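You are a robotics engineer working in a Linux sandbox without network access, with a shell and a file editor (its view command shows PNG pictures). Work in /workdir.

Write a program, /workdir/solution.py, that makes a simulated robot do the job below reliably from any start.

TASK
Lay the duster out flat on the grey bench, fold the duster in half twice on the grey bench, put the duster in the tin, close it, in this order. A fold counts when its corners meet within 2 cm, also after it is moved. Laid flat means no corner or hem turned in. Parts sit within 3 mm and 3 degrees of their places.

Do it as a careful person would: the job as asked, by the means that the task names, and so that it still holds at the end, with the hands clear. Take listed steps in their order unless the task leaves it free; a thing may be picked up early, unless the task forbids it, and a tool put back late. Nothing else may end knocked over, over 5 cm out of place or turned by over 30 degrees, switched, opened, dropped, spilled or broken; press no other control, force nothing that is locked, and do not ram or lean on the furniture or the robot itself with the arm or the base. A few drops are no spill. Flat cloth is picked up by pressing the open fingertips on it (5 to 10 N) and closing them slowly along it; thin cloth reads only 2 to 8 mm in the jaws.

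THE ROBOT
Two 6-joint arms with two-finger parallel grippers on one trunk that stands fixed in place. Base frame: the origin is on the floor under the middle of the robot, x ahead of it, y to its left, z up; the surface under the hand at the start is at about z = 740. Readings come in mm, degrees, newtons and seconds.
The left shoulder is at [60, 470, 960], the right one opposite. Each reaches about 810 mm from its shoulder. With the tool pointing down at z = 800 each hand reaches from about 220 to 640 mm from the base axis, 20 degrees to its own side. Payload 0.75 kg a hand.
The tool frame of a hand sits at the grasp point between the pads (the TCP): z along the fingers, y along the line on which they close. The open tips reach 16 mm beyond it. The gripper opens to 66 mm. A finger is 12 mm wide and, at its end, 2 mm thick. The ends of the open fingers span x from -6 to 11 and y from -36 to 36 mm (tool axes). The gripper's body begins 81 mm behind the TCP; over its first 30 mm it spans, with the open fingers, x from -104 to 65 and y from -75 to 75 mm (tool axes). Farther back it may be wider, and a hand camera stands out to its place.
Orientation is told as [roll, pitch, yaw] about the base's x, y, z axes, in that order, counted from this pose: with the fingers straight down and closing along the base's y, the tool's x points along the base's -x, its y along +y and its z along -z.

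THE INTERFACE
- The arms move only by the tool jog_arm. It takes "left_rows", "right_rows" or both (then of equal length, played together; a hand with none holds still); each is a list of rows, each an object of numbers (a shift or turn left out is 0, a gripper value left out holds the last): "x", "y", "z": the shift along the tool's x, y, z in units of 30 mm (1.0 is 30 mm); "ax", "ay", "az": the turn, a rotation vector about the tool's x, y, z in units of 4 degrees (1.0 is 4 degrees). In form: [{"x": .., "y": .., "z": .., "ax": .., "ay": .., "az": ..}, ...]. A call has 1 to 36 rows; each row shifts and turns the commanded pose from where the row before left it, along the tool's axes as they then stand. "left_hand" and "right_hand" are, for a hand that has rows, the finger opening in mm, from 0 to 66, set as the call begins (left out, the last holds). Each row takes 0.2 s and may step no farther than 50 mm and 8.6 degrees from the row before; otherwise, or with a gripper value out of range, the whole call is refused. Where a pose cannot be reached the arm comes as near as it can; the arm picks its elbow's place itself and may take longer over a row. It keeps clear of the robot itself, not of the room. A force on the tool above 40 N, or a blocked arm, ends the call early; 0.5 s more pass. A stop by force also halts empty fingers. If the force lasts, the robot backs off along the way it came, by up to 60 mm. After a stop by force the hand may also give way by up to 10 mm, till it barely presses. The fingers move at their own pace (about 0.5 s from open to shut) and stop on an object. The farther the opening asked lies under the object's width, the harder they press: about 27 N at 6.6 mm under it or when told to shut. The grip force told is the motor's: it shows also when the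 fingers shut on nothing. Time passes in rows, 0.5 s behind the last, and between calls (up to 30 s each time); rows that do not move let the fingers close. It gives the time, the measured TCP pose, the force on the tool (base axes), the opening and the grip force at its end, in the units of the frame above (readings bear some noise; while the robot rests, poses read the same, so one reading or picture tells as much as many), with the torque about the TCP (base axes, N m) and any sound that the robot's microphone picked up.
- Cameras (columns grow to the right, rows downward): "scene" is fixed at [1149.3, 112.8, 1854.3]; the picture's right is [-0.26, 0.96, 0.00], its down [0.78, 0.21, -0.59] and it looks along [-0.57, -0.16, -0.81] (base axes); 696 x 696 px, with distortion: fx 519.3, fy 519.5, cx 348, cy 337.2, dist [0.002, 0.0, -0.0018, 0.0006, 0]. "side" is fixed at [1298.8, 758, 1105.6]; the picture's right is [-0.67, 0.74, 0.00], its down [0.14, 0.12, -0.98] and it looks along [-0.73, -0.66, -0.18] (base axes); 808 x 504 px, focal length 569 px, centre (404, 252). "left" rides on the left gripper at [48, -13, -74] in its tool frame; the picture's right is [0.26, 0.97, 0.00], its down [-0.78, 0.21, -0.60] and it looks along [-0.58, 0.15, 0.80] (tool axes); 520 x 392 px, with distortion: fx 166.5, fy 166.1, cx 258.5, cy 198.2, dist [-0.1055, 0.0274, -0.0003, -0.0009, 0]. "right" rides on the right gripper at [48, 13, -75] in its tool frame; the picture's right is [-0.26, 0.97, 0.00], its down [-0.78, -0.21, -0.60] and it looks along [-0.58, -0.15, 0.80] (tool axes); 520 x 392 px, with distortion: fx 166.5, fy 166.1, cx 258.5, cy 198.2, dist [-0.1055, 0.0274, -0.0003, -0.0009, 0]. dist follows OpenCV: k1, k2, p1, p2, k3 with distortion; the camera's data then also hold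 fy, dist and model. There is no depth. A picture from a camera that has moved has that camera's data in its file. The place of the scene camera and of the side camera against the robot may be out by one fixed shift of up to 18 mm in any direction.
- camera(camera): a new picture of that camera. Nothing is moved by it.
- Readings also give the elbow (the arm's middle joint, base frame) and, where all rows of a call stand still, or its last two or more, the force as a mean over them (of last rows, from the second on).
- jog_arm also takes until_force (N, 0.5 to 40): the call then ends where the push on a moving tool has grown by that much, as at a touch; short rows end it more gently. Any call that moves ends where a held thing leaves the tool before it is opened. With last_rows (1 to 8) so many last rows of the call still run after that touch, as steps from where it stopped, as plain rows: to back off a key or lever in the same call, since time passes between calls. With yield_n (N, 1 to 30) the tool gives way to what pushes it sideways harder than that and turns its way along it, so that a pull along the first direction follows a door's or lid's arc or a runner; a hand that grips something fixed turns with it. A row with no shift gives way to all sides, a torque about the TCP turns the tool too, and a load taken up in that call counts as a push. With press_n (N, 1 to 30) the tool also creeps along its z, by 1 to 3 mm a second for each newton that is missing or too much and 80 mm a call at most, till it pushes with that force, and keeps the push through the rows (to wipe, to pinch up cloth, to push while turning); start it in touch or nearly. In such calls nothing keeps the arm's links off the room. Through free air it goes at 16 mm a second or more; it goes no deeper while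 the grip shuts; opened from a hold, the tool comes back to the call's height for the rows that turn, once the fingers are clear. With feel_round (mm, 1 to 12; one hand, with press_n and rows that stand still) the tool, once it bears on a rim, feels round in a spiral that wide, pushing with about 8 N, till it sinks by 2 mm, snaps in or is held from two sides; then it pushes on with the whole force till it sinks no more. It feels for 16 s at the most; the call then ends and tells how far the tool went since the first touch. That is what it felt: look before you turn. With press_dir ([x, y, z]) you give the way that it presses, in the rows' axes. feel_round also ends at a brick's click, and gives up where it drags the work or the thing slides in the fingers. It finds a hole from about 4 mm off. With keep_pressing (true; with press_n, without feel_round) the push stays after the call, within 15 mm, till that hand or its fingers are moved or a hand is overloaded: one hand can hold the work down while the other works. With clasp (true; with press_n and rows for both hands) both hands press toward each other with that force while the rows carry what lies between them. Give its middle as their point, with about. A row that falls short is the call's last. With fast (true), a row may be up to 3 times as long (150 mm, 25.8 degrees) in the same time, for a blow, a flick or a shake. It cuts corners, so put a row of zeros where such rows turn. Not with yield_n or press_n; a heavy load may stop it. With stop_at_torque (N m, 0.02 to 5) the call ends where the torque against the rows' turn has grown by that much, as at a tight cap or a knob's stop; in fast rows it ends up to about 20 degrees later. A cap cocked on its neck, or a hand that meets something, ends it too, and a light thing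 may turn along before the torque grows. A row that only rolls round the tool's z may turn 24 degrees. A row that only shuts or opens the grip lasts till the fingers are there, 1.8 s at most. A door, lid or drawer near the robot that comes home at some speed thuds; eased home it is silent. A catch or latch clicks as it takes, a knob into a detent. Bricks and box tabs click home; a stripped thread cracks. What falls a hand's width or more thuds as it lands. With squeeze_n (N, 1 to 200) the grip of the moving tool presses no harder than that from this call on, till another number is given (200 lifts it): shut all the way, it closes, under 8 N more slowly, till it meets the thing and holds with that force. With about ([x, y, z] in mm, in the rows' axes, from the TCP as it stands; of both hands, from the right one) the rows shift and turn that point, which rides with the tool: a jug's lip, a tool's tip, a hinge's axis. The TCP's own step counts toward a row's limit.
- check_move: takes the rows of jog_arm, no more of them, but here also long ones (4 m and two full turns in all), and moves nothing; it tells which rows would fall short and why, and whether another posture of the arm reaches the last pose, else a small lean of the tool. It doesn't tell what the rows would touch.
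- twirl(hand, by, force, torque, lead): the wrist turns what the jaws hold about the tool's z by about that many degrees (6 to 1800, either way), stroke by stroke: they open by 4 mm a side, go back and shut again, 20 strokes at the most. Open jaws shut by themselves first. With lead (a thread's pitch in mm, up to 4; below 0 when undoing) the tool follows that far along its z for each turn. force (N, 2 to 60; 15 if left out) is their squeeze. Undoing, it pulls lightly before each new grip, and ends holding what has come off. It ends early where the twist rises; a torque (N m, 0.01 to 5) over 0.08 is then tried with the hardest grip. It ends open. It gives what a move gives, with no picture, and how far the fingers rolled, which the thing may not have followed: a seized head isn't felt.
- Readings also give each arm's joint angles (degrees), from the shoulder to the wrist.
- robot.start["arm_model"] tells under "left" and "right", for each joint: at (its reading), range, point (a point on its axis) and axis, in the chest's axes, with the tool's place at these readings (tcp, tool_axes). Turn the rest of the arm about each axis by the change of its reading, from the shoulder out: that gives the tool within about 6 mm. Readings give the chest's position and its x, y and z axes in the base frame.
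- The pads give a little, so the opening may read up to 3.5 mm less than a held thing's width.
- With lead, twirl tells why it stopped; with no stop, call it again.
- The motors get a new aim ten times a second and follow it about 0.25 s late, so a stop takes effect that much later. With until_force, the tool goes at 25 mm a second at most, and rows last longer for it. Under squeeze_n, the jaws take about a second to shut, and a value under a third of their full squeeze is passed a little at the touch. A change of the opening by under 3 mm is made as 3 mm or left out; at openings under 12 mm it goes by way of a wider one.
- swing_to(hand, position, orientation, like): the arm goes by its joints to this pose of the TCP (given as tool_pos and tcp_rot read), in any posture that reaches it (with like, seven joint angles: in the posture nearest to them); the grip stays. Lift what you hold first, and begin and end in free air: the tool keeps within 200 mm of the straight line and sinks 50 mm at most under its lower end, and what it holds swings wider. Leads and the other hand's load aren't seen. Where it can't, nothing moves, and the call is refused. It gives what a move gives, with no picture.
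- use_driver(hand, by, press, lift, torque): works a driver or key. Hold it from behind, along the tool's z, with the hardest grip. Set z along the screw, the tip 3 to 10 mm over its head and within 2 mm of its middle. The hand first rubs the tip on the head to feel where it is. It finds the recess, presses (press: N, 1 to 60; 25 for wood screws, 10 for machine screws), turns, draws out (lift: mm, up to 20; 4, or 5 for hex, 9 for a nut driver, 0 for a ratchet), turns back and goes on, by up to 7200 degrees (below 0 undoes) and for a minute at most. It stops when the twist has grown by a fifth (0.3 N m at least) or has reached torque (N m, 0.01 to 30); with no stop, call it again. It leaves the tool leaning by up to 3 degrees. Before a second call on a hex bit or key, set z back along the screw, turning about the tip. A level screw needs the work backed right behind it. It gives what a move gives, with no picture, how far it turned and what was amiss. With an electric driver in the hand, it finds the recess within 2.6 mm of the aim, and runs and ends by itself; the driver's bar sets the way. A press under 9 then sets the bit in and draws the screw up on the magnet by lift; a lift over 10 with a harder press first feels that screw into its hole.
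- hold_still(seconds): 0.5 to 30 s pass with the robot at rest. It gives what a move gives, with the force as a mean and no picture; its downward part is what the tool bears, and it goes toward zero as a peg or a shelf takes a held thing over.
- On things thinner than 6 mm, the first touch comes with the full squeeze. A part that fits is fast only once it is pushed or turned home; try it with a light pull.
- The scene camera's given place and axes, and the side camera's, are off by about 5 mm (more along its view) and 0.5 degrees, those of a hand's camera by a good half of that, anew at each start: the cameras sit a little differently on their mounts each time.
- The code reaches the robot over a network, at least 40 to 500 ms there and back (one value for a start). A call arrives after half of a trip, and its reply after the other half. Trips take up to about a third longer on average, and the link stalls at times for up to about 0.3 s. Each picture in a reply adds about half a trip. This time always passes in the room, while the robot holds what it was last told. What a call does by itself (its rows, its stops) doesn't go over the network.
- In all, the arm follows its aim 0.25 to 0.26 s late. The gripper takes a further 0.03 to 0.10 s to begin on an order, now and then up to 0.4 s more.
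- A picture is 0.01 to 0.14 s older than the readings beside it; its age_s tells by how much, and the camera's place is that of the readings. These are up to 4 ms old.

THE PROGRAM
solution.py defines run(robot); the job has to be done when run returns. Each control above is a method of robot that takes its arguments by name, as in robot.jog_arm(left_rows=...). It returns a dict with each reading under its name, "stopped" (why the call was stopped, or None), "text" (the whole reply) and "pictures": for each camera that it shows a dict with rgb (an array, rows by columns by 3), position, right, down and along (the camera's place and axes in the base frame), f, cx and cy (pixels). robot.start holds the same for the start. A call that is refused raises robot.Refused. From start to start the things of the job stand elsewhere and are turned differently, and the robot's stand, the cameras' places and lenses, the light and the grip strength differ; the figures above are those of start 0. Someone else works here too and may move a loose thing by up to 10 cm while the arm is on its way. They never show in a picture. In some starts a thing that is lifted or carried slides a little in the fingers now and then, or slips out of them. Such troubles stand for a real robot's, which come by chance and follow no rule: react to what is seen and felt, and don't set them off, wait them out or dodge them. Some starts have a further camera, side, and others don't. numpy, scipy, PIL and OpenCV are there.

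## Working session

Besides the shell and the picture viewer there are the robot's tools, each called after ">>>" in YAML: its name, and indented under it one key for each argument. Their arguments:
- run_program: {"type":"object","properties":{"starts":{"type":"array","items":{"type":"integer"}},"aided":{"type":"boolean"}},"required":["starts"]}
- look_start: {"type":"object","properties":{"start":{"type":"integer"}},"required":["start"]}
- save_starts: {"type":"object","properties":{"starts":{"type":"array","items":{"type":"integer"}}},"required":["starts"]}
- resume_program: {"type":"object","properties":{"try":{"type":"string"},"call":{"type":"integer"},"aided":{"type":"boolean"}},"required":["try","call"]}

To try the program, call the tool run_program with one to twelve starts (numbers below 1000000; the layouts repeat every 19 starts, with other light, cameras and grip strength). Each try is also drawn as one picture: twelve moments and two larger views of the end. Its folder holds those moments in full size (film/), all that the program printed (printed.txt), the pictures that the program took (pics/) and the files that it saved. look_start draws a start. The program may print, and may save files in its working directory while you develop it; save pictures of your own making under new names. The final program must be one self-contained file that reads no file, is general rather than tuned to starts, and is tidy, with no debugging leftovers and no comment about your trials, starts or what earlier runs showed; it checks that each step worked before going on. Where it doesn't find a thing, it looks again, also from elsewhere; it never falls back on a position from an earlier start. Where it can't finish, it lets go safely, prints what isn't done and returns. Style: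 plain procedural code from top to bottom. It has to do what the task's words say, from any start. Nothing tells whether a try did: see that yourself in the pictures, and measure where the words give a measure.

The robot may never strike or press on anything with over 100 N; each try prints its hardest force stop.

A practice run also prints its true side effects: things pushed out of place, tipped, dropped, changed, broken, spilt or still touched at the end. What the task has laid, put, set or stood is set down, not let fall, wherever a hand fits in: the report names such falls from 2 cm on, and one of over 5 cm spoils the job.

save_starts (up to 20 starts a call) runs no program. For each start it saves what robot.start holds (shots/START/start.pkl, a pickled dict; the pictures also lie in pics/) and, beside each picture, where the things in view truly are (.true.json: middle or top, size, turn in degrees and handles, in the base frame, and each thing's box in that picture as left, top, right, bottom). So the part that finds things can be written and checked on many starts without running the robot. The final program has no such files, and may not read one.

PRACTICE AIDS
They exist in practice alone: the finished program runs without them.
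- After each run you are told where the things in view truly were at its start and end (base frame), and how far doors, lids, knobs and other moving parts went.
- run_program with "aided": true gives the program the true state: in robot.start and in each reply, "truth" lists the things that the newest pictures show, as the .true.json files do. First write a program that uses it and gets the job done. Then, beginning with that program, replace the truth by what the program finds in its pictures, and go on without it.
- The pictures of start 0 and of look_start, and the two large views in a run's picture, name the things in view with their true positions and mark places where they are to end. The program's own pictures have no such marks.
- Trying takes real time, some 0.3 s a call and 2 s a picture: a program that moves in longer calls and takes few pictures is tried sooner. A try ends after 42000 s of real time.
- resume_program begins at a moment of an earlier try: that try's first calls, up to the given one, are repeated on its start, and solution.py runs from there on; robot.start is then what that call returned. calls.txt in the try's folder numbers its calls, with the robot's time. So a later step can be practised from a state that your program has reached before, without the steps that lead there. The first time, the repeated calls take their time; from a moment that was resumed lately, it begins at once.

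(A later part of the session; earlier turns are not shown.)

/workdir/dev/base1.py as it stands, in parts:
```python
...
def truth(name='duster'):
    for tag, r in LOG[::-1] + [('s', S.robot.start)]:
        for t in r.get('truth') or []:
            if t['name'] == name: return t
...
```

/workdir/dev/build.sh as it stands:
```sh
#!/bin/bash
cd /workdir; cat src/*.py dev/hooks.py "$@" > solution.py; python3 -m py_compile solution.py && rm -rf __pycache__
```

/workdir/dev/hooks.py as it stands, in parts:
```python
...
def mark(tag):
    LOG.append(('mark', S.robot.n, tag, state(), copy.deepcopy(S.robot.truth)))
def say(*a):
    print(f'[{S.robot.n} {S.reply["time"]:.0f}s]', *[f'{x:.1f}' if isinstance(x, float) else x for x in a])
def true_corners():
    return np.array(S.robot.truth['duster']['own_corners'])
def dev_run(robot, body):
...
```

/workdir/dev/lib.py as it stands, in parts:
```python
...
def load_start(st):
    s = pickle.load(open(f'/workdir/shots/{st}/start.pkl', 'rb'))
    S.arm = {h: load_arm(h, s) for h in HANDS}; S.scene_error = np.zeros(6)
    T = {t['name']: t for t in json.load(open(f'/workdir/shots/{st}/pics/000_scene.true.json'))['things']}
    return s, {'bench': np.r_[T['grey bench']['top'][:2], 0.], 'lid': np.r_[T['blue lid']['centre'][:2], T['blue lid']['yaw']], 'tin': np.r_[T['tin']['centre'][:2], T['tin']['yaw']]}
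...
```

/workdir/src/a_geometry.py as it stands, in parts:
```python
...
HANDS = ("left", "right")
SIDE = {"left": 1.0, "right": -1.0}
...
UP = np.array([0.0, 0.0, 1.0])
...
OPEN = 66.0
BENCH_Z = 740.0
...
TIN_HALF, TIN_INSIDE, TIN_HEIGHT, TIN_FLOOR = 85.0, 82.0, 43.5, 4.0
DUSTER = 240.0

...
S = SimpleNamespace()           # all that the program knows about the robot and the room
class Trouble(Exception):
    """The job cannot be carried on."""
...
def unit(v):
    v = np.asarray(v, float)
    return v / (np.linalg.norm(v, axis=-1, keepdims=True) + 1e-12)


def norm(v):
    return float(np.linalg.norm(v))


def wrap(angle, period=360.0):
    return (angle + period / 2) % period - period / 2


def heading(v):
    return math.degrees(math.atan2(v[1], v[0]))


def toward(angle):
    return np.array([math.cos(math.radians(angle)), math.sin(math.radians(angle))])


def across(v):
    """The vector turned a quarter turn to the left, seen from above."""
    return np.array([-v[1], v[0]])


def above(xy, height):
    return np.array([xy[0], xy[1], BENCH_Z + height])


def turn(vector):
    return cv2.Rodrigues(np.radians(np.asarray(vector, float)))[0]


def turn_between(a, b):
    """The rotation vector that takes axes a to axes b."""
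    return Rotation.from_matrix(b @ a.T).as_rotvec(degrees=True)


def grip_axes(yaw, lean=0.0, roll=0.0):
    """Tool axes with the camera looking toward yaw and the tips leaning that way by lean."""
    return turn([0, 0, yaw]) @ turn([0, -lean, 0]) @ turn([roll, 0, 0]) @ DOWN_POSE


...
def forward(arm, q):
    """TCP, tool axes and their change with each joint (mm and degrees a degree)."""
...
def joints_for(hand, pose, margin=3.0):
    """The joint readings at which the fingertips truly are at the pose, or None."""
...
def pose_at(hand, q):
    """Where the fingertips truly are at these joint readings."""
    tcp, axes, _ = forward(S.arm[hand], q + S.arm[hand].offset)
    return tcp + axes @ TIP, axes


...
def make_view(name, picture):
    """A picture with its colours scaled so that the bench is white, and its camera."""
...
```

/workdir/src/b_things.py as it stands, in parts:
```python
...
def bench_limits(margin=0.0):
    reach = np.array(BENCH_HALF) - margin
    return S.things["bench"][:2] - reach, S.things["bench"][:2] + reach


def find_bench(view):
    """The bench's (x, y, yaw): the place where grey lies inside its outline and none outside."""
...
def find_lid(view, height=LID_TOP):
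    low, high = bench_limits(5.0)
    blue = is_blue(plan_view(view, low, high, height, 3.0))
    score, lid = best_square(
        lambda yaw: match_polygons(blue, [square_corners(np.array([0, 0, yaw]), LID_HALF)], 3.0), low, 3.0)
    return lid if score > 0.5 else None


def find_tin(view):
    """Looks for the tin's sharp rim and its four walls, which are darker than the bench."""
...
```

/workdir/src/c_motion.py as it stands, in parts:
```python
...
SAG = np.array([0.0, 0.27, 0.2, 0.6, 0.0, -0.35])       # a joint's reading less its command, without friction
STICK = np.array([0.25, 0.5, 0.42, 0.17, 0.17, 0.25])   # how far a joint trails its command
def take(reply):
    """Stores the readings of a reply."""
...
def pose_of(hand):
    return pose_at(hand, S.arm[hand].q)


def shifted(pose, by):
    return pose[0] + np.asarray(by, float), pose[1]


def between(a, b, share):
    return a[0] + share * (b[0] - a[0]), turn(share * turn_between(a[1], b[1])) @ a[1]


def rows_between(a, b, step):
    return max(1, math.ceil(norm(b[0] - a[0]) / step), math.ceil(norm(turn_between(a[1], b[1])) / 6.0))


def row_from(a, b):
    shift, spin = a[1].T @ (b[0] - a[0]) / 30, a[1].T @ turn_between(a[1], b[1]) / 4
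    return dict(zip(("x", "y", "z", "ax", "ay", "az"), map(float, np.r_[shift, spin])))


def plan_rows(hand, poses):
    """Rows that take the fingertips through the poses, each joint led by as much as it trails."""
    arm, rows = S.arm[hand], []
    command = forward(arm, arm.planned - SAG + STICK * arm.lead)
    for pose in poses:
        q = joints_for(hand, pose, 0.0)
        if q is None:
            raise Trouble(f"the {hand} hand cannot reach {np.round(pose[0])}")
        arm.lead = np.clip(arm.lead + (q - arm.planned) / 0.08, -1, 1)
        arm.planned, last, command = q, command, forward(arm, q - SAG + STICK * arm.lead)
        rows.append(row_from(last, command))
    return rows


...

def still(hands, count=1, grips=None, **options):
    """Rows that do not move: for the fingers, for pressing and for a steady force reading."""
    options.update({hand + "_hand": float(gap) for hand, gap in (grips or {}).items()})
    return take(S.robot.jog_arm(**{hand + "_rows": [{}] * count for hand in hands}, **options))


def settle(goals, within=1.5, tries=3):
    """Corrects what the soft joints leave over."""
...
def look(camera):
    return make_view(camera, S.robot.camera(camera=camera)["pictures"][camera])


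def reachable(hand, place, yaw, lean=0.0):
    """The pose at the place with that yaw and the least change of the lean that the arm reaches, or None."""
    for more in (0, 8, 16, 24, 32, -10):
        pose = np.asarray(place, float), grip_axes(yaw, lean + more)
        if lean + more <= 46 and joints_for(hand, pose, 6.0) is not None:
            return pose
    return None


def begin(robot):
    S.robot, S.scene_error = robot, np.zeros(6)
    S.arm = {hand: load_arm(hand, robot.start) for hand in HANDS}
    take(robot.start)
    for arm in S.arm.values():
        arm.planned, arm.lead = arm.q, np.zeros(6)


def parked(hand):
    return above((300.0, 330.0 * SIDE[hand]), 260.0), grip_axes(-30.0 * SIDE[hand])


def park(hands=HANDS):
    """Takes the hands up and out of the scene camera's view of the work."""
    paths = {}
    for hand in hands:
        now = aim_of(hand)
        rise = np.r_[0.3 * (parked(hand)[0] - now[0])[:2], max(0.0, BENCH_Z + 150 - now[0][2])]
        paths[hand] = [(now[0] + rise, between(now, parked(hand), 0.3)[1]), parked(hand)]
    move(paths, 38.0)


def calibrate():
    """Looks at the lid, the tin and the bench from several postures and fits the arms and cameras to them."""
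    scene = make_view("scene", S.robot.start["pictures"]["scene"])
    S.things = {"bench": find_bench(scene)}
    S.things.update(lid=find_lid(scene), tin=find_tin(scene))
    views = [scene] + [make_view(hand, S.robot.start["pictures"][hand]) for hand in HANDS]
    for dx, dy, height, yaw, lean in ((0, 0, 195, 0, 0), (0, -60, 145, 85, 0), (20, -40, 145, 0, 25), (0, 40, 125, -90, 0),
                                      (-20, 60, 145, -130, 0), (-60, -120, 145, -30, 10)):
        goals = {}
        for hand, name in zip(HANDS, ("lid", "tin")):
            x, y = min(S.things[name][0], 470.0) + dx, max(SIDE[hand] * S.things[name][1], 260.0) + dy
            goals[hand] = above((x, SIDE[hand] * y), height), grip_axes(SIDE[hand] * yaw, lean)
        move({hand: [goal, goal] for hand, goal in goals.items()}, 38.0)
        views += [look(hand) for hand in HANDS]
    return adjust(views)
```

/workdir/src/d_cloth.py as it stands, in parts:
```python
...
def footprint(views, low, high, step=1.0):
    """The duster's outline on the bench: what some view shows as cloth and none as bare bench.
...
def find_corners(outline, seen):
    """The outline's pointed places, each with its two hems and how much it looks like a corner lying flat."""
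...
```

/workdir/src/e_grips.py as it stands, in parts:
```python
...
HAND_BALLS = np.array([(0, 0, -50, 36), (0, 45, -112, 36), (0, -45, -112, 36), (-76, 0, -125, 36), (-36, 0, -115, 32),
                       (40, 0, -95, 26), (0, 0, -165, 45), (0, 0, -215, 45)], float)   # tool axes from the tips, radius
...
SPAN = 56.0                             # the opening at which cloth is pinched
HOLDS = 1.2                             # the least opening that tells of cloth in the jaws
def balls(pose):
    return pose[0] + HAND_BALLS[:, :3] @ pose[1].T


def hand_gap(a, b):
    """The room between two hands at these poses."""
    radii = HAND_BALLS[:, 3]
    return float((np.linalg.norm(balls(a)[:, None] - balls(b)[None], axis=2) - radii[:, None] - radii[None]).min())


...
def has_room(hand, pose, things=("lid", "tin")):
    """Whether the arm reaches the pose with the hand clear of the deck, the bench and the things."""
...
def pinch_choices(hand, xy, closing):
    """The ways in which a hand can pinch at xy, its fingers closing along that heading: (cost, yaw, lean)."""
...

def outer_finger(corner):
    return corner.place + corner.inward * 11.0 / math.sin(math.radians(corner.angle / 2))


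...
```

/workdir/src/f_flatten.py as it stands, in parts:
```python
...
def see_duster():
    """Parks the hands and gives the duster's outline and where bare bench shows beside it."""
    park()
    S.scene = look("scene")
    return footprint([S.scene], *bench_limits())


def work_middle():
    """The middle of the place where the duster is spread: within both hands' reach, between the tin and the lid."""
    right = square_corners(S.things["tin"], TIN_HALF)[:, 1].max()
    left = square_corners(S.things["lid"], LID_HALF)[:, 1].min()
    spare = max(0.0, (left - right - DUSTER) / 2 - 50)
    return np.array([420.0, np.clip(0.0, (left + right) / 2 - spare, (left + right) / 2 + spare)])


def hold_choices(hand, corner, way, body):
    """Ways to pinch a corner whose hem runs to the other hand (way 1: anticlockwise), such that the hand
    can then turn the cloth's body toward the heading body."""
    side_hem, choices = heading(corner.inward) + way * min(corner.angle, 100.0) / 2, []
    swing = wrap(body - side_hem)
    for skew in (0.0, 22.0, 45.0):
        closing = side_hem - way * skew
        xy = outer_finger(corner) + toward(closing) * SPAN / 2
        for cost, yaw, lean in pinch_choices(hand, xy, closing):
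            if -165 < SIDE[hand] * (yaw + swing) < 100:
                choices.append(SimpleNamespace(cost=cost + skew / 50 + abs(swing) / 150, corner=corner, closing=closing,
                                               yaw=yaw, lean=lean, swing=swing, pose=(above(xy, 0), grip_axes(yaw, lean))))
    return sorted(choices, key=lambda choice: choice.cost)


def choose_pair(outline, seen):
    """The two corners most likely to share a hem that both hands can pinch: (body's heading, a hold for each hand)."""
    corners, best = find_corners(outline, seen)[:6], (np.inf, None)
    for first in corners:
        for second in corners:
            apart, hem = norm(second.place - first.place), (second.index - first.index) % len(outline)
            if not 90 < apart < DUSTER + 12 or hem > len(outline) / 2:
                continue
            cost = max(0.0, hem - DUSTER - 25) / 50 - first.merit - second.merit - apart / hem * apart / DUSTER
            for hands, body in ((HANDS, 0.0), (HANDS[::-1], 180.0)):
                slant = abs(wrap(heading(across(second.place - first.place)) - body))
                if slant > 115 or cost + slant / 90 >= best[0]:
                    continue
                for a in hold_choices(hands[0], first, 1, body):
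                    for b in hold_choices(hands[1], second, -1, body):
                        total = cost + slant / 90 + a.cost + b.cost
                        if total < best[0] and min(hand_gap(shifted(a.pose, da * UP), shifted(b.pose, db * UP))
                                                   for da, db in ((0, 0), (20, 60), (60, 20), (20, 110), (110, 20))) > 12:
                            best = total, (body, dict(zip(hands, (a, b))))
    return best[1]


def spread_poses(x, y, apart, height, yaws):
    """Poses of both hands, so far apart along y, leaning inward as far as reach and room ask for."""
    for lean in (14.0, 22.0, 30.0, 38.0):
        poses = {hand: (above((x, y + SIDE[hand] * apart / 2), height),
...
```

View /workdir/pics/m.png

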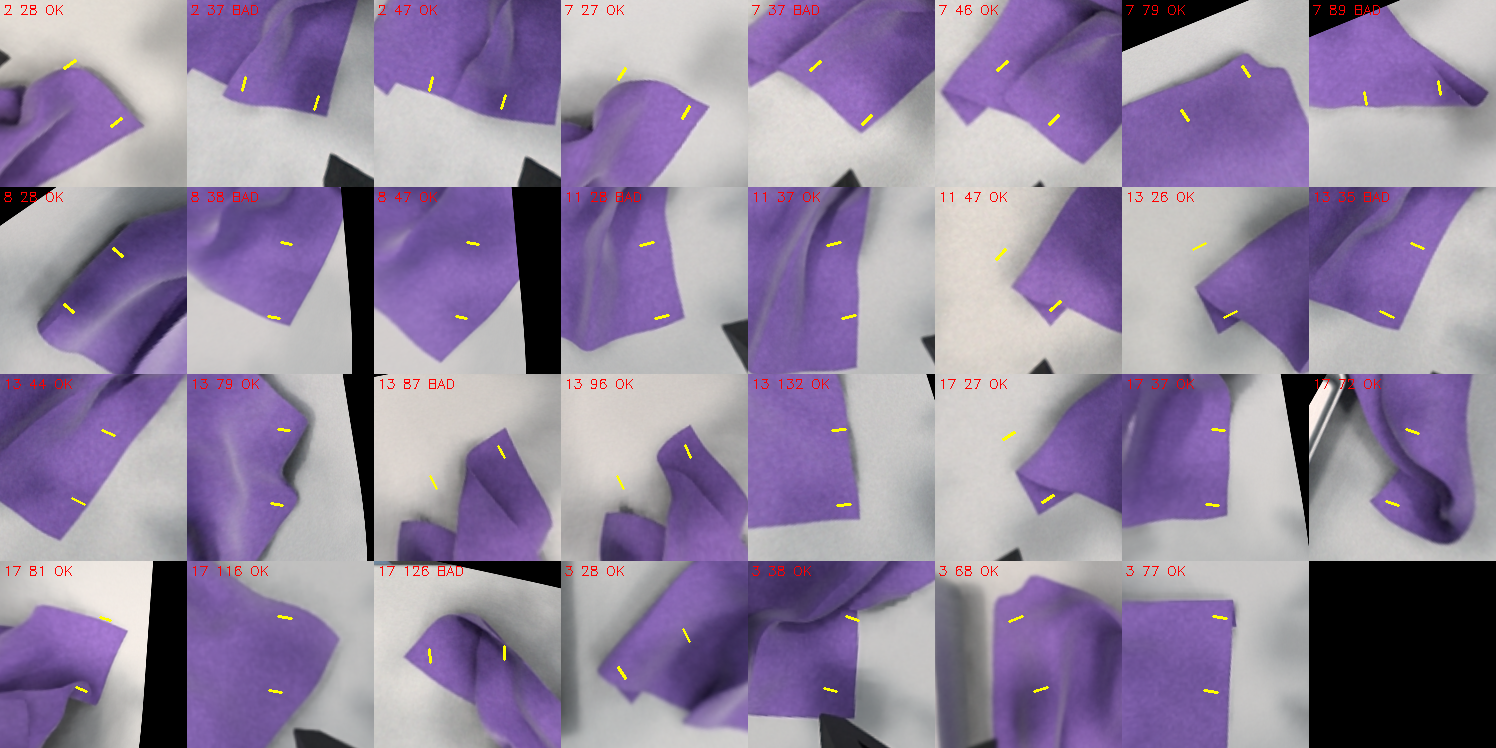

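```bash
cd /workdir; python3 - <<'E'
c=open('src/c_motion.py').read()
a=c.index('def plan_rows'); b=c.index('def still')
c=c[:a]+'''def joint_leg(hand, q, goal, count):
    """Joint readings along the straight line to a pose or, where that leaves the reach, by the joints."""
    end, start = joints_for(hand, goal, 0.0), pose_at(hand, q)
    if end is None:
        raise Trouble(f"the {hand} hand cannot reach {np.round(goal[0])}")
    leg = [joints_for(hand, between(start, goal, i / count), 0.0) for i in range(1, count)] + [end]
    if any(point is None for point in leg):
        return [q + (end - q) * (i + 1) / count for i in range(count)]
    return leg


def plan_rows(tracks):
    """Rows that take the arms along their joint readings, each joint led by as much as it trails."""
    rows = {hand: [] for hand in tracks}
    for points in zip(*tracks.values()):
        steps = {}
        for hand, q in zip(tracks, points):
            arm = S.arm[hand]
            last = forward(arm, arm.planned - SAG + STICK * arm.lead)
            arm.planned, arm.lead = q, np.clip(arm.lead + (q - arm.planned) / 0.08, -1, 1)
            steps[hand] = last, forward(arm, q - SAG + STICK * arm.lead)
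        count = max(rows_between(*step, 48.0, 8.3) for step in steps.values())
        for hand, step in steps.items():
            rows[hand] += [row_from(between(*step, i / count), between(*step, (i + 1) / count)) for i in range(count)]
    return rows


def aim_of(hand):
    return pose_at(hand, S.arm[hand].planned)


def move(paths, step=30.0, grips=None, touching=False, **options):
    """Moves hands together through their lists of poses, step mm to a row. Gives why it was stopped, or None.
    Unless a hand is touching something, its next move starts from where it has got to."""
    paths = {hand: [aim_of(hand)] + (path if isinstance(path, list) else [path]) for hand, path in paths.items()}
    tracks = {hand: [S.arm[hand].planned] for hand in paths}
    for k in range(1, max(map(len, paths.values()))):
        legs = {hand: (path[min(k, len(path)) - 1], path[min(k, len(path) - 1)]) for hand, path in paths.items()}
        count = max(rows_between(*leg, step, 6.5) for leg in legs.values())
        for hand, leg in legs.items():
            tracks[hand] += joint_leg(hand, tracks[hand][-1], leg[1], count)
    rows = plan_rows({hand: track[1:] for hand, track in tracks.items()})
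    options.update({hand + "_hand": float(gap) for hand, gap in (grips or {}).items()})
    stopped = None
    for first in range(0, max(map(len, rows.values())), 36):
        if not stopped:
            part = {hand + "_rows": rows[hand][first:first + 36] for hand in rows}
            stopped = take(S.robot.jog_arm(**part, **options))["stopped"]
    for hand in paths:
        if stopped or not touching:
            S.arm[hand].planned = S.arm[hand].q
    return stopped


'''+c[b:]
c=c.replace('''def rows_between(a, b, step):
    return max(1, math.ceil(norm(b[0] - a[0]) / step), math.ceil(norm(turn_between(a[1], b[1])) / 6.0))''','''def rows_between(a, b, step, spin):
    return max(1, math.ceil(norm(b[0] - a[0]) / step), math.ceil(norm(turn_between(a[1], b[1])) / spin))''')
a=c.index('def reachable'); b=c.index('def begin')
c=c[:a]+'''def within_reach(hand, pose):
    """The pose or, if the arm does not reach it, the nearest one on the way to the parking place."""
    for share in np.arange(0.0, 1.0, 0.04):
        if joints_for(hand, between(pose, parked(hand), share), 2.0) is not None:
            return between(pose, parked(hand), share)
    return parked(hand)


def raised(hand, by):
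    return within_reach(hand, shifted(aim_of(hand), by * UP))


'''+c[b:]
a=c.index('    paths = {}\n    for hand in hands:\n        now'); b=c.index('def calibrate')
c=c[:a]+'''    away = [hand for hand in hands if norm(aim_of(hand)[0] - parked(hand)[0]) > 25]
    if away:
        move({hand: [raised(hand, max(0.0, BENCH_Z + 100 - aim_of(hand)[0][2])), parked(hand)] for hand in away}, 40.0)


'''+c[b:]
open('src/c_motion.py','w').write(c)

e=open('src/e_grips.py').read()
a=e.index('def outer_finger')
e=e[:a]+'''def pressing(hands, force):
    """The options that make hands press straight down."""
    way = unit(np.mean([aim_of(hand)[1].T @ -UP for hand in hands], 0))
    return dict(press_n=force, press_dir=[float(v) for v in way])


def touch_down(poses, force, grips=None):
    """Sets the fingertips on the cloth at these poses and presses."""
    low = {hand: shifted(pose, 9 * UP) for hand, pose in poses.items()}
    move({hand: [shifted(pose, 40 * UP), low[hand]] for hand, pose in poses.items()}, 20.0, grips)
    settle(low, 2.0, 2)
    move({hand: shifted(pose, 2 * UP) for hand, pose in poses.items()}, 3.0, touching=True)
    still(poses, 6, **pressing(poses, force))


def holds(hand):
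    return HOLDS < S.arm[hand].gap < 15


def pinch(poses, force=8.0, tries=2):
    """Presses the open fingertips on the cloth and closes them along it. Tells whether all hands hold some."""
    empty = dict(poses)
    for _ in range(tries):
        touch_down(empty, force, {hand: SPAN for hand in empty})
        still(empty, 2, {hand: 7.0 for hand in empty}, **pressing(empty, force))
        move({hand: [aim_of(hand)] * 2 + [shifted(pose, 16 * UP)] for hand, pose in empty.items()}, 6.0,
             {hand: 0.0 for hand in empty})
        note("pinch", [(hand[0], S.arm[hand].gap, S.reply[hand + "_grip_force"]) for hand in empty])
        empty = {hand: pose for hand, pose in poses.items() if not holds(hand)}
        if not empty:
            return True
    return False


def let_go(hands):
    """Opens the fingers and draws them up off the cloth."""
    still(hands, 2, {hand: OPEN for hand in hands})
    move({hand: [raised(hand, 45.0), raised(hand, 100.0)] for hand in hands}, 20.0)


def see_corner(view, corner):
    """The corner as a hand's own camera shows it, or None where it is not there."""
    outline, seen = footprint([view], corner.place - 130, corner.place + 130)
    if outline is None:
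        return None
    near = [other for other in find_corners(outline, seen) if norm(other.place - corner.place) < 25]
    if near:
        return min(near, key=lambda other: norm(other.place - corner.place) - 3 * other.merit).place
    nearest = outline[np.linalg.norm(outline - corner.place, axis=1).argmin()]
    return nearest if norm(nearest - corner.place) < 35 else None


def hanging_pose(hand, place, yaw, middle):
    """A pose near that yaw for holding cloth at the place, with all of the hand on its own side of y = middle."""
    inward = math.copysign(1.0, -SIDE[hand] * toward(yaw)[1])
    ways = [(lean + abs(swing) + 1.5 * abs(roll), swing, lean, roll)
            for lean in (10.0, 20.0, 30.0, 40.0) for swing in (0.0, 18.0, -18.0, 36.0, -36.0) for roll in (0.0, 15.0)]
    for _, swing, lean, roll in sorted(ways):
        pose = place, turn([0, -roll, 0]) @ grip_axes(yaw + swing, inward * lean)
        if (SIDE[hand] * (balls(pose)[:, 1] - middle) - HAND_BALLS[:, 3]).min() > 3 and has_room(hand, pose, ()):
            return pose
    return None


def hanging_poses(x, y, apart, height, yaws):
    """Poses for both hands, so far apart along y, or None."""
    poses = {hand: hanging_pose(hand, above((x, y + SIDE[hand] * apart / 2), height), yaws[hand], y) for hand in HANDS}
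    return None if any(pose is None for pose in poses.values()) else poses


def stretch(most):
    """Draws the hands apart till the cloth between them is just taut. Gives how far apart they are."""
    pulls = []
    while all(map(holds, HANDS)) and aim_of("left")[0][1] - aim_of("right")[0][1] < most:
        goals = {hand: shifted(aim_of(hand), [0.0, SIDE[hand] * 4.0, 0.0]) for hand in HANDS}
        if move(goals, 2.0, touching=True):
            break
        pulls.append((S.arm["right"].force[1] - S.arm["left"].force[1]) / 2)
        if pulls[-1] > (min(pulls[:-1]) + 2.5 if pulls[:-1] else 8.5):
            break
    apart = pose_of("left")[0][1] - pose_of("right")[0][1] - 6.0
    note("taut", np.array(pulls[-5:]), apart)
    return apart
'''
open('src/e_grips.py','w').write(e)

f=open('src/f_flatten.py').read()
a=f.index('def hold_choices')
f=f[:a]+'''def hold_choices(hand, corner, way, body):
    """Ways to pinch a corner whose hem runs to the other hand (way 1: anticlockwise), such that the hand
    can then turn the cloth's body toward the heading body."""
    side_hem, choices = heading(corner.inward) + way * min(corner.angle, 100.0) / 2, []
    swing = wrap(body - side_hem)
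    for skew in (0.0, 22.0, 45.0):
        closing = side_hem - way * skew
        reach = toward(side_hem) * INSET + toward(side_hem - 90 * way) * (13.0 + skew / 7) + toward(closing) * SPAN / 2
        for cost, yaw, lean in pinch_choices(hand, corner.place + reach, closing):
            if -165 < SIDE[hand] * (yaw + swing) < 100:
                axes = turn(np.r_[-TILT * across(toward(closing)), 0.0]) @ grip_axes(yaw, lean)
                choices.append(SimpleNamespace(cost=cost + skew / 50 + abs(swing) / 150, corner=corner,
                                               yaw=yaw + swing, pose=(above(corner.place + reach, 0.0), axes)))
    return sorted(choices, key=lambda choice: choice.cost)


def choose_pair(outline, seen):
    """The two corners most likely to share a hem that both hands can pinch: (body's heading, a hold for each hand)."""
    corners, pairs, known = find_corners(outline, seen)[:6], [], {}
    for first in corners:
        for second in corners:
            apart, hem = norm(second.place - first.place), (second.index - first.index) % len(outline)
            if 90 < apart < DUSTER + 14 and hem < len(outline) / 2:
                cost = max(0.0, hem - DUSTER - 25) / 50 - first.merit - second.merit - apart / hem * apart / DUSTER
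                for hands, body in ((HANDS, 0.0), (HANDS[::-1], 180.0)):
                    slant = abs(wrap(heading(across(second.place - first.place)) - body))
                    pairs += [(cost + slant / 90, body, hands, (first, second))] * (slant < 115)
    best = np.inf, None
    for cost, body, hands, ends in sorted(pairs, key=lambda pair: pair[0]):
        if cost + 0.5 > best[0]:
            break
        keys = [(hand, corner.index, body) for hand, corner in zip(hands, ends)]
        for key, corner, way in zip(keys, ends, (1, -1)):
            if key not in known:
                known[key] = hold_choices(key[0], corner, way, body)
        for a in known[keys[0]]:
            for b in known[keys[1]]:
                if cost + a.cost + b.cost < best[0] and min(
                        hand_gap(shifted(a.pose, rise * UP), b.pose) for rise in (-25, 0, 25)) > 16:
                    best = cost + a.cost + b.cost, (body, dict(zip(hands, (a, b))))
    return best[1]


def pinch_corners(grips):
    """Looks at the corners from just above and pinches them."""
    move({hand: shifted(grip.pose, 110 * UP) for hand, grip in grips.items()}, 40.0, {hand: OPEN for hand in grips})
    poses = {}
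    for hand, grip in grips.items():
        place = see_corner(look(hand), grip.corner)
        if place is None:
            return False
        poses[hand] = shifted(grip.pose, np.r_[place - grip.corner.place, 0.0])
        if joints_for(hand, poses[hand], 1.0) is None:
            return False
    return pinch(poses)


def lay_path(start, way, y, apart, yaws, points):
    """For each hand the poses at the points (advance along x, height), or None."""
    path = [hanging_poses(start + way * advance, y, apart, height, yaws) for advance, height in points]
    return None if None in path else {hand: [poses[hand] for poses in path] for hand in HANDS}


def spread(body, grips):
    """With a corner in each hand: lifts the duster, draws its hem taut and lays it down, trailing behind the hands."""
    way, y, yaws = -toward(body)[0], work_middle()[1], {hand: grips[hand].yaw for hand in HANDS}
    apart = norm((pose_of("left")[0] - pose_of("right")[0])[:2])
    near = max(bench_limits()[0][0] + 15, 235.0)
    start = near + (0.0 if way > 0 else 325.0)
    hang = hanging_poses(np.clip(start, 300.0, 440.0), y, apart, 250.0, yaws)
    if hang is None:
        note("no hang", yaws, apart)
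        return False
    move({hand: [raised(hand, 90.0), hang[hand]] for hand in HANDS}, 24.0)
    apart = stretch(300.0)
    glance()
    for short in (0.0, 20.0, 40.0, 60.0, 80.0):
        first = short if way < 0 else 0.0
        last = 245.0 - (short if way > 0 else 0.0)
        path = lay_path(start, way, y, apart, yaws, ((first, 250.0), (first + 10, 200.0), (last - 30, 50.0), (last, 32.0), (last - 22, 4.0)))
        if path is not None:
            break
    if path is None or not all(map(holds, HANDS)):
        note("no path", yaws, apart)
        return False
    move(path, 16.0)
    glance()
    still(HANDS, 4, **pressing(HANDS, 5.0))
    still(HANDS, 3, {hand: SPAN for hand in HANDS}, **pressing(HANDS, 5.0))
    move({hand: within_reach(hand, shifted(aim_of(hand), [way * 55.0, SIDE[hand] * 6.0, 0.0])) for hand in HANDS}, 10.0,
         touching=True, **pressing(HANDS, 5.0))
    move({hand: raised(hand, 60.0) for hand in HANDS}, 15.0)
    return True
'''
open('src/f_flatten.py','w').write(f)
E
cat >> dev/hooks.py <<'E'
def note(*a): say(*a)
def glance(): 
    for c in ('side',): S.robot.camera(camera=c)
E
cat > dev/e3.py <<'E'
INSET, TILT = 20.0, 0.8
def rect_of(outline):
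    (cx, cy), (w, h), a = cv2.minAreaRect(outline.astype(np.float32)); 
    while abs(a) > 45: a, w, h = a - math.copysign(90, a), h, w
    return np.array([cx, cy]), np.array([w, h]), a
def side_grip(hand, xy, closing):
    ch = sorted(c for c in pinch_choices(hand, xy, closing) if c[2] * -SIDE[hand] * toward(c[1])[1] >= 12)
    return (above(xy, 0), grip_axes(*ch[0][1:])), ch[0][1]
def fold1():
    c, size, a = rect_of(see_duster()[0]); G = {}
    for h in HANDS: G[h] = side_grip(h, c + SIDE[h] * toward(a + 90) * (size[1] / 2 - 14), a)
    move({h: shifted(G[h][0], 110 * UP) for h in HANDS}, 40.0, {h: OPEN for h in HANDS}); P = {}
    for h in HANDS:
        cs = find_corners(*footprint([look(h)], c - 200, c + 200)); ends = []
        for s in (1, -1):
            p = c + SIDE[h] * toward(a + 90) * size[1] / 2 + s * toward(a) * size[0] / 2
            ends += [k.place - p for k in cs if norm(k.place - p) < 20][:1]
        P[h] = shifted(G[h][0], np.r_[np.mean(ends, 0) if ends else np.zeros(2), 0]); note(h, np.array(ends).ravel())
    if not pinch(P, 10.0): let_go(HANDS); return False
    apart = norm((pose_of("left")[0] - pose_of("right")[0])[:2]); yaws = {h: G[h][1] - a for h in HANDS}; y = work_middle()[1]
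    hang = hanging_poses(460, y, apart, 135, yaws); move({h: [raised(h, 100), hang[h]] for h in HANDS}, 14.0); glance(); look('scene')
    path = lay_path(460, -1, y, apart, yaws, ((15, 110), (120, 25), (140, 8))); move(path, 12.0); glance(); let_go(HANDS); return True
def fold2():
    c, size, a = rect_of(see_duster()[0]); mark('see'); say('F1', size, true_corners().ravel()); h = 'left'
    ch = sorted(pinch_choices(h, c, a + 90)); pose = above(c, 0), grip_axes(*ch[0][1:])
    move({h: shifted(pose, 130 * UP)}, 40.0, {h: OPEN}); look(h)
    if not pinch({h: pose}, 10.0): let_go([h]); return False
    move({h: raised(h, 45)}, 10.0); look(h); glance(); top = raised(h, 75); move({h: top}, 10.0); glance(); look('scene'); say('HANG', true_corners().ravel())
    move({h: [shifted(top, [0, 15, -25]), shifted(top, [0, 115, -110]), shifted(top, [0, 130, -125])]}, 12.0); let_go([h])
    c, size, a = rect_of(see_duster()[0]); mark('see'); say('F2', size, true_corners().ravel())
def body(robot):
    begin(robot); calibrate(); mark('cal')
    for rnd in range(4):
        outline, seen = see_duster(); mark('see'); c, size, a = rect_of(outline)
        op = robot.truth['duster']['lies_open']
        say('SEE', str(op), size, str(round(cv2.contourArea(outline.astype(np.float32)) / 240**2, 2)))
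        if op > 0.94: fold1() and fold2(); break
        if rnd == 3: break
        pair = choose_pair(outline, seen)
        if pair is None: say('no pair'); break
        C = true_corners(); D = {h: np.linalg.norm(C[:, :2] - g.corner.place, axis=1) for h, g in pair[1].items()}
        say(pair[0], *[f'{h[0]} c{d.argmin()}/{d.min():.0f}' for h, d in D.items()])
        if not (pinch_corners(pair[1]) and spread(*pair)): let_go(HANDS)
def run(robot): dev_run(robot, body)
E
sed -i 's/DUSTER = 240.0/DUSTER = 244.0/' src/a_geometry.py; dev/build.sh dev/e3.py
cat > dev/t13.py <<'E'
exec(open('dev/lib.py').read())
INSET, TILT = 20.0, 0.8
for st in range(19):
    s,T=load_start(st); v=make_view('scene',s['pictures']['scene']); S.things={'bench':find_bench(v)}; S.things.update(lid=find_lid(v),tin=find_tin(v))
    t=time.process_time(); p=choose_pair(*footprint([v],*bench_limits())); t=time.process_time()-t
    if p is None: print(st,None); continue
    body,g=p; way=-toward(body)[0]; y=work_middle()[1]; yaws={h:g[h].yaw for h in HANDS}; apart=norm(g['left'].pose[0]-g['right'].pose[0]); start=255+(0 if way>0 else 325)
    print(st,round(t,1),round(y),body,np.array(list(yaws.values())),round(apart),hanging_poses(np.clip(start,300,440),y,apart,250.,yaws) is not None,[int(hanging_poses(start+way*a,y,210,z,yaws) is not None) for a,z in ((0,250),(20,250),(40,250),(60,250),(10,200),(215,50),(245,32),(223,4))])
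E
python3 dev/t13.py
```

```text
0 0.6 -69 180.0 [-68. -90.] 105 True [1, 1, 1, 1, 1, 1, 1, 1]
1 0.5 40 0.0 [-90.  90.] 222 True [1, 1, 1, 1, 1, 1, 1, 1]
2 0.6 -34 180.0 [-90. -90.] 194 True [1, 1, 1, 1, 1, 1, 1, 1]
3 0.4 23 180.0 [-90.  90.] 104 True [1, 1, 1, 1, 1, 1, 1, 1]
4 0.7 -69 180.0 [90. 90.] 125 True [1, 1, 1, 1, 1, 1, 1, 1]
5 0.4 0 180.0 [90. 90.] 201 True [1, 1, 1, 1, 1, 1, 1, 1]
6 0.4 -66 180.0 [ 90. -90.] 123 True [1, 1, 1, 1, 1, 1, 1, 1]
7 0.4 -38 180.0 [-90. -90.] 190 True [1, 1, 1, 1, 1, 1, 1, 1]
8 0.6 -17 180.0 [-68.  90.] 103 True [1, 1, 1, 1, 1, 1, 1, 1]
9 0.5 -83 180.0 [-90. -90.] 203 True [1, 1, 1, 1, 1, 1, 1, 1]
10 0.3 0 180.0 [-68.  90.] 95 True [1, 1, 1, 1, 1, 1, 1, 1]
11 0.4 28 180.0 [ 90. -90.] 143 True [1, 1, 1, 1, 1, 1, 1, 1]
12 0.3 -130 180.0 [-90. -90.] 191 True [1, 1, 1, 1, 1, 1, 1, 1]
13 0.7 -1 180.0 [ 90. -90.] 148 True [1, 1, 1, 1, 1, 1, 1, 1]
14 0.5 -80 0.0 [-90. -90.] 205 True [1, 1, 1, 1, 1, 1, 1, 1]
15 0.4 -20 180.0 [-90. -90.] 194 True [1, 1, 1, 1, 1, 1, 1, 1]
16 0.5 -72 180.0 [-90. -90.] 186 True [1, 1, 1, 1, 1, 1, 1, 1]
17 0.4 1 180.0 [ 90. -90.] 141 True [1, 1, 1, 1, 1, 1, 1, 1]
18 0.6 -128 0.0 [-90. -90.] 219 True [1, 1, 1, 1, 1, 1, 1, 1]
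```

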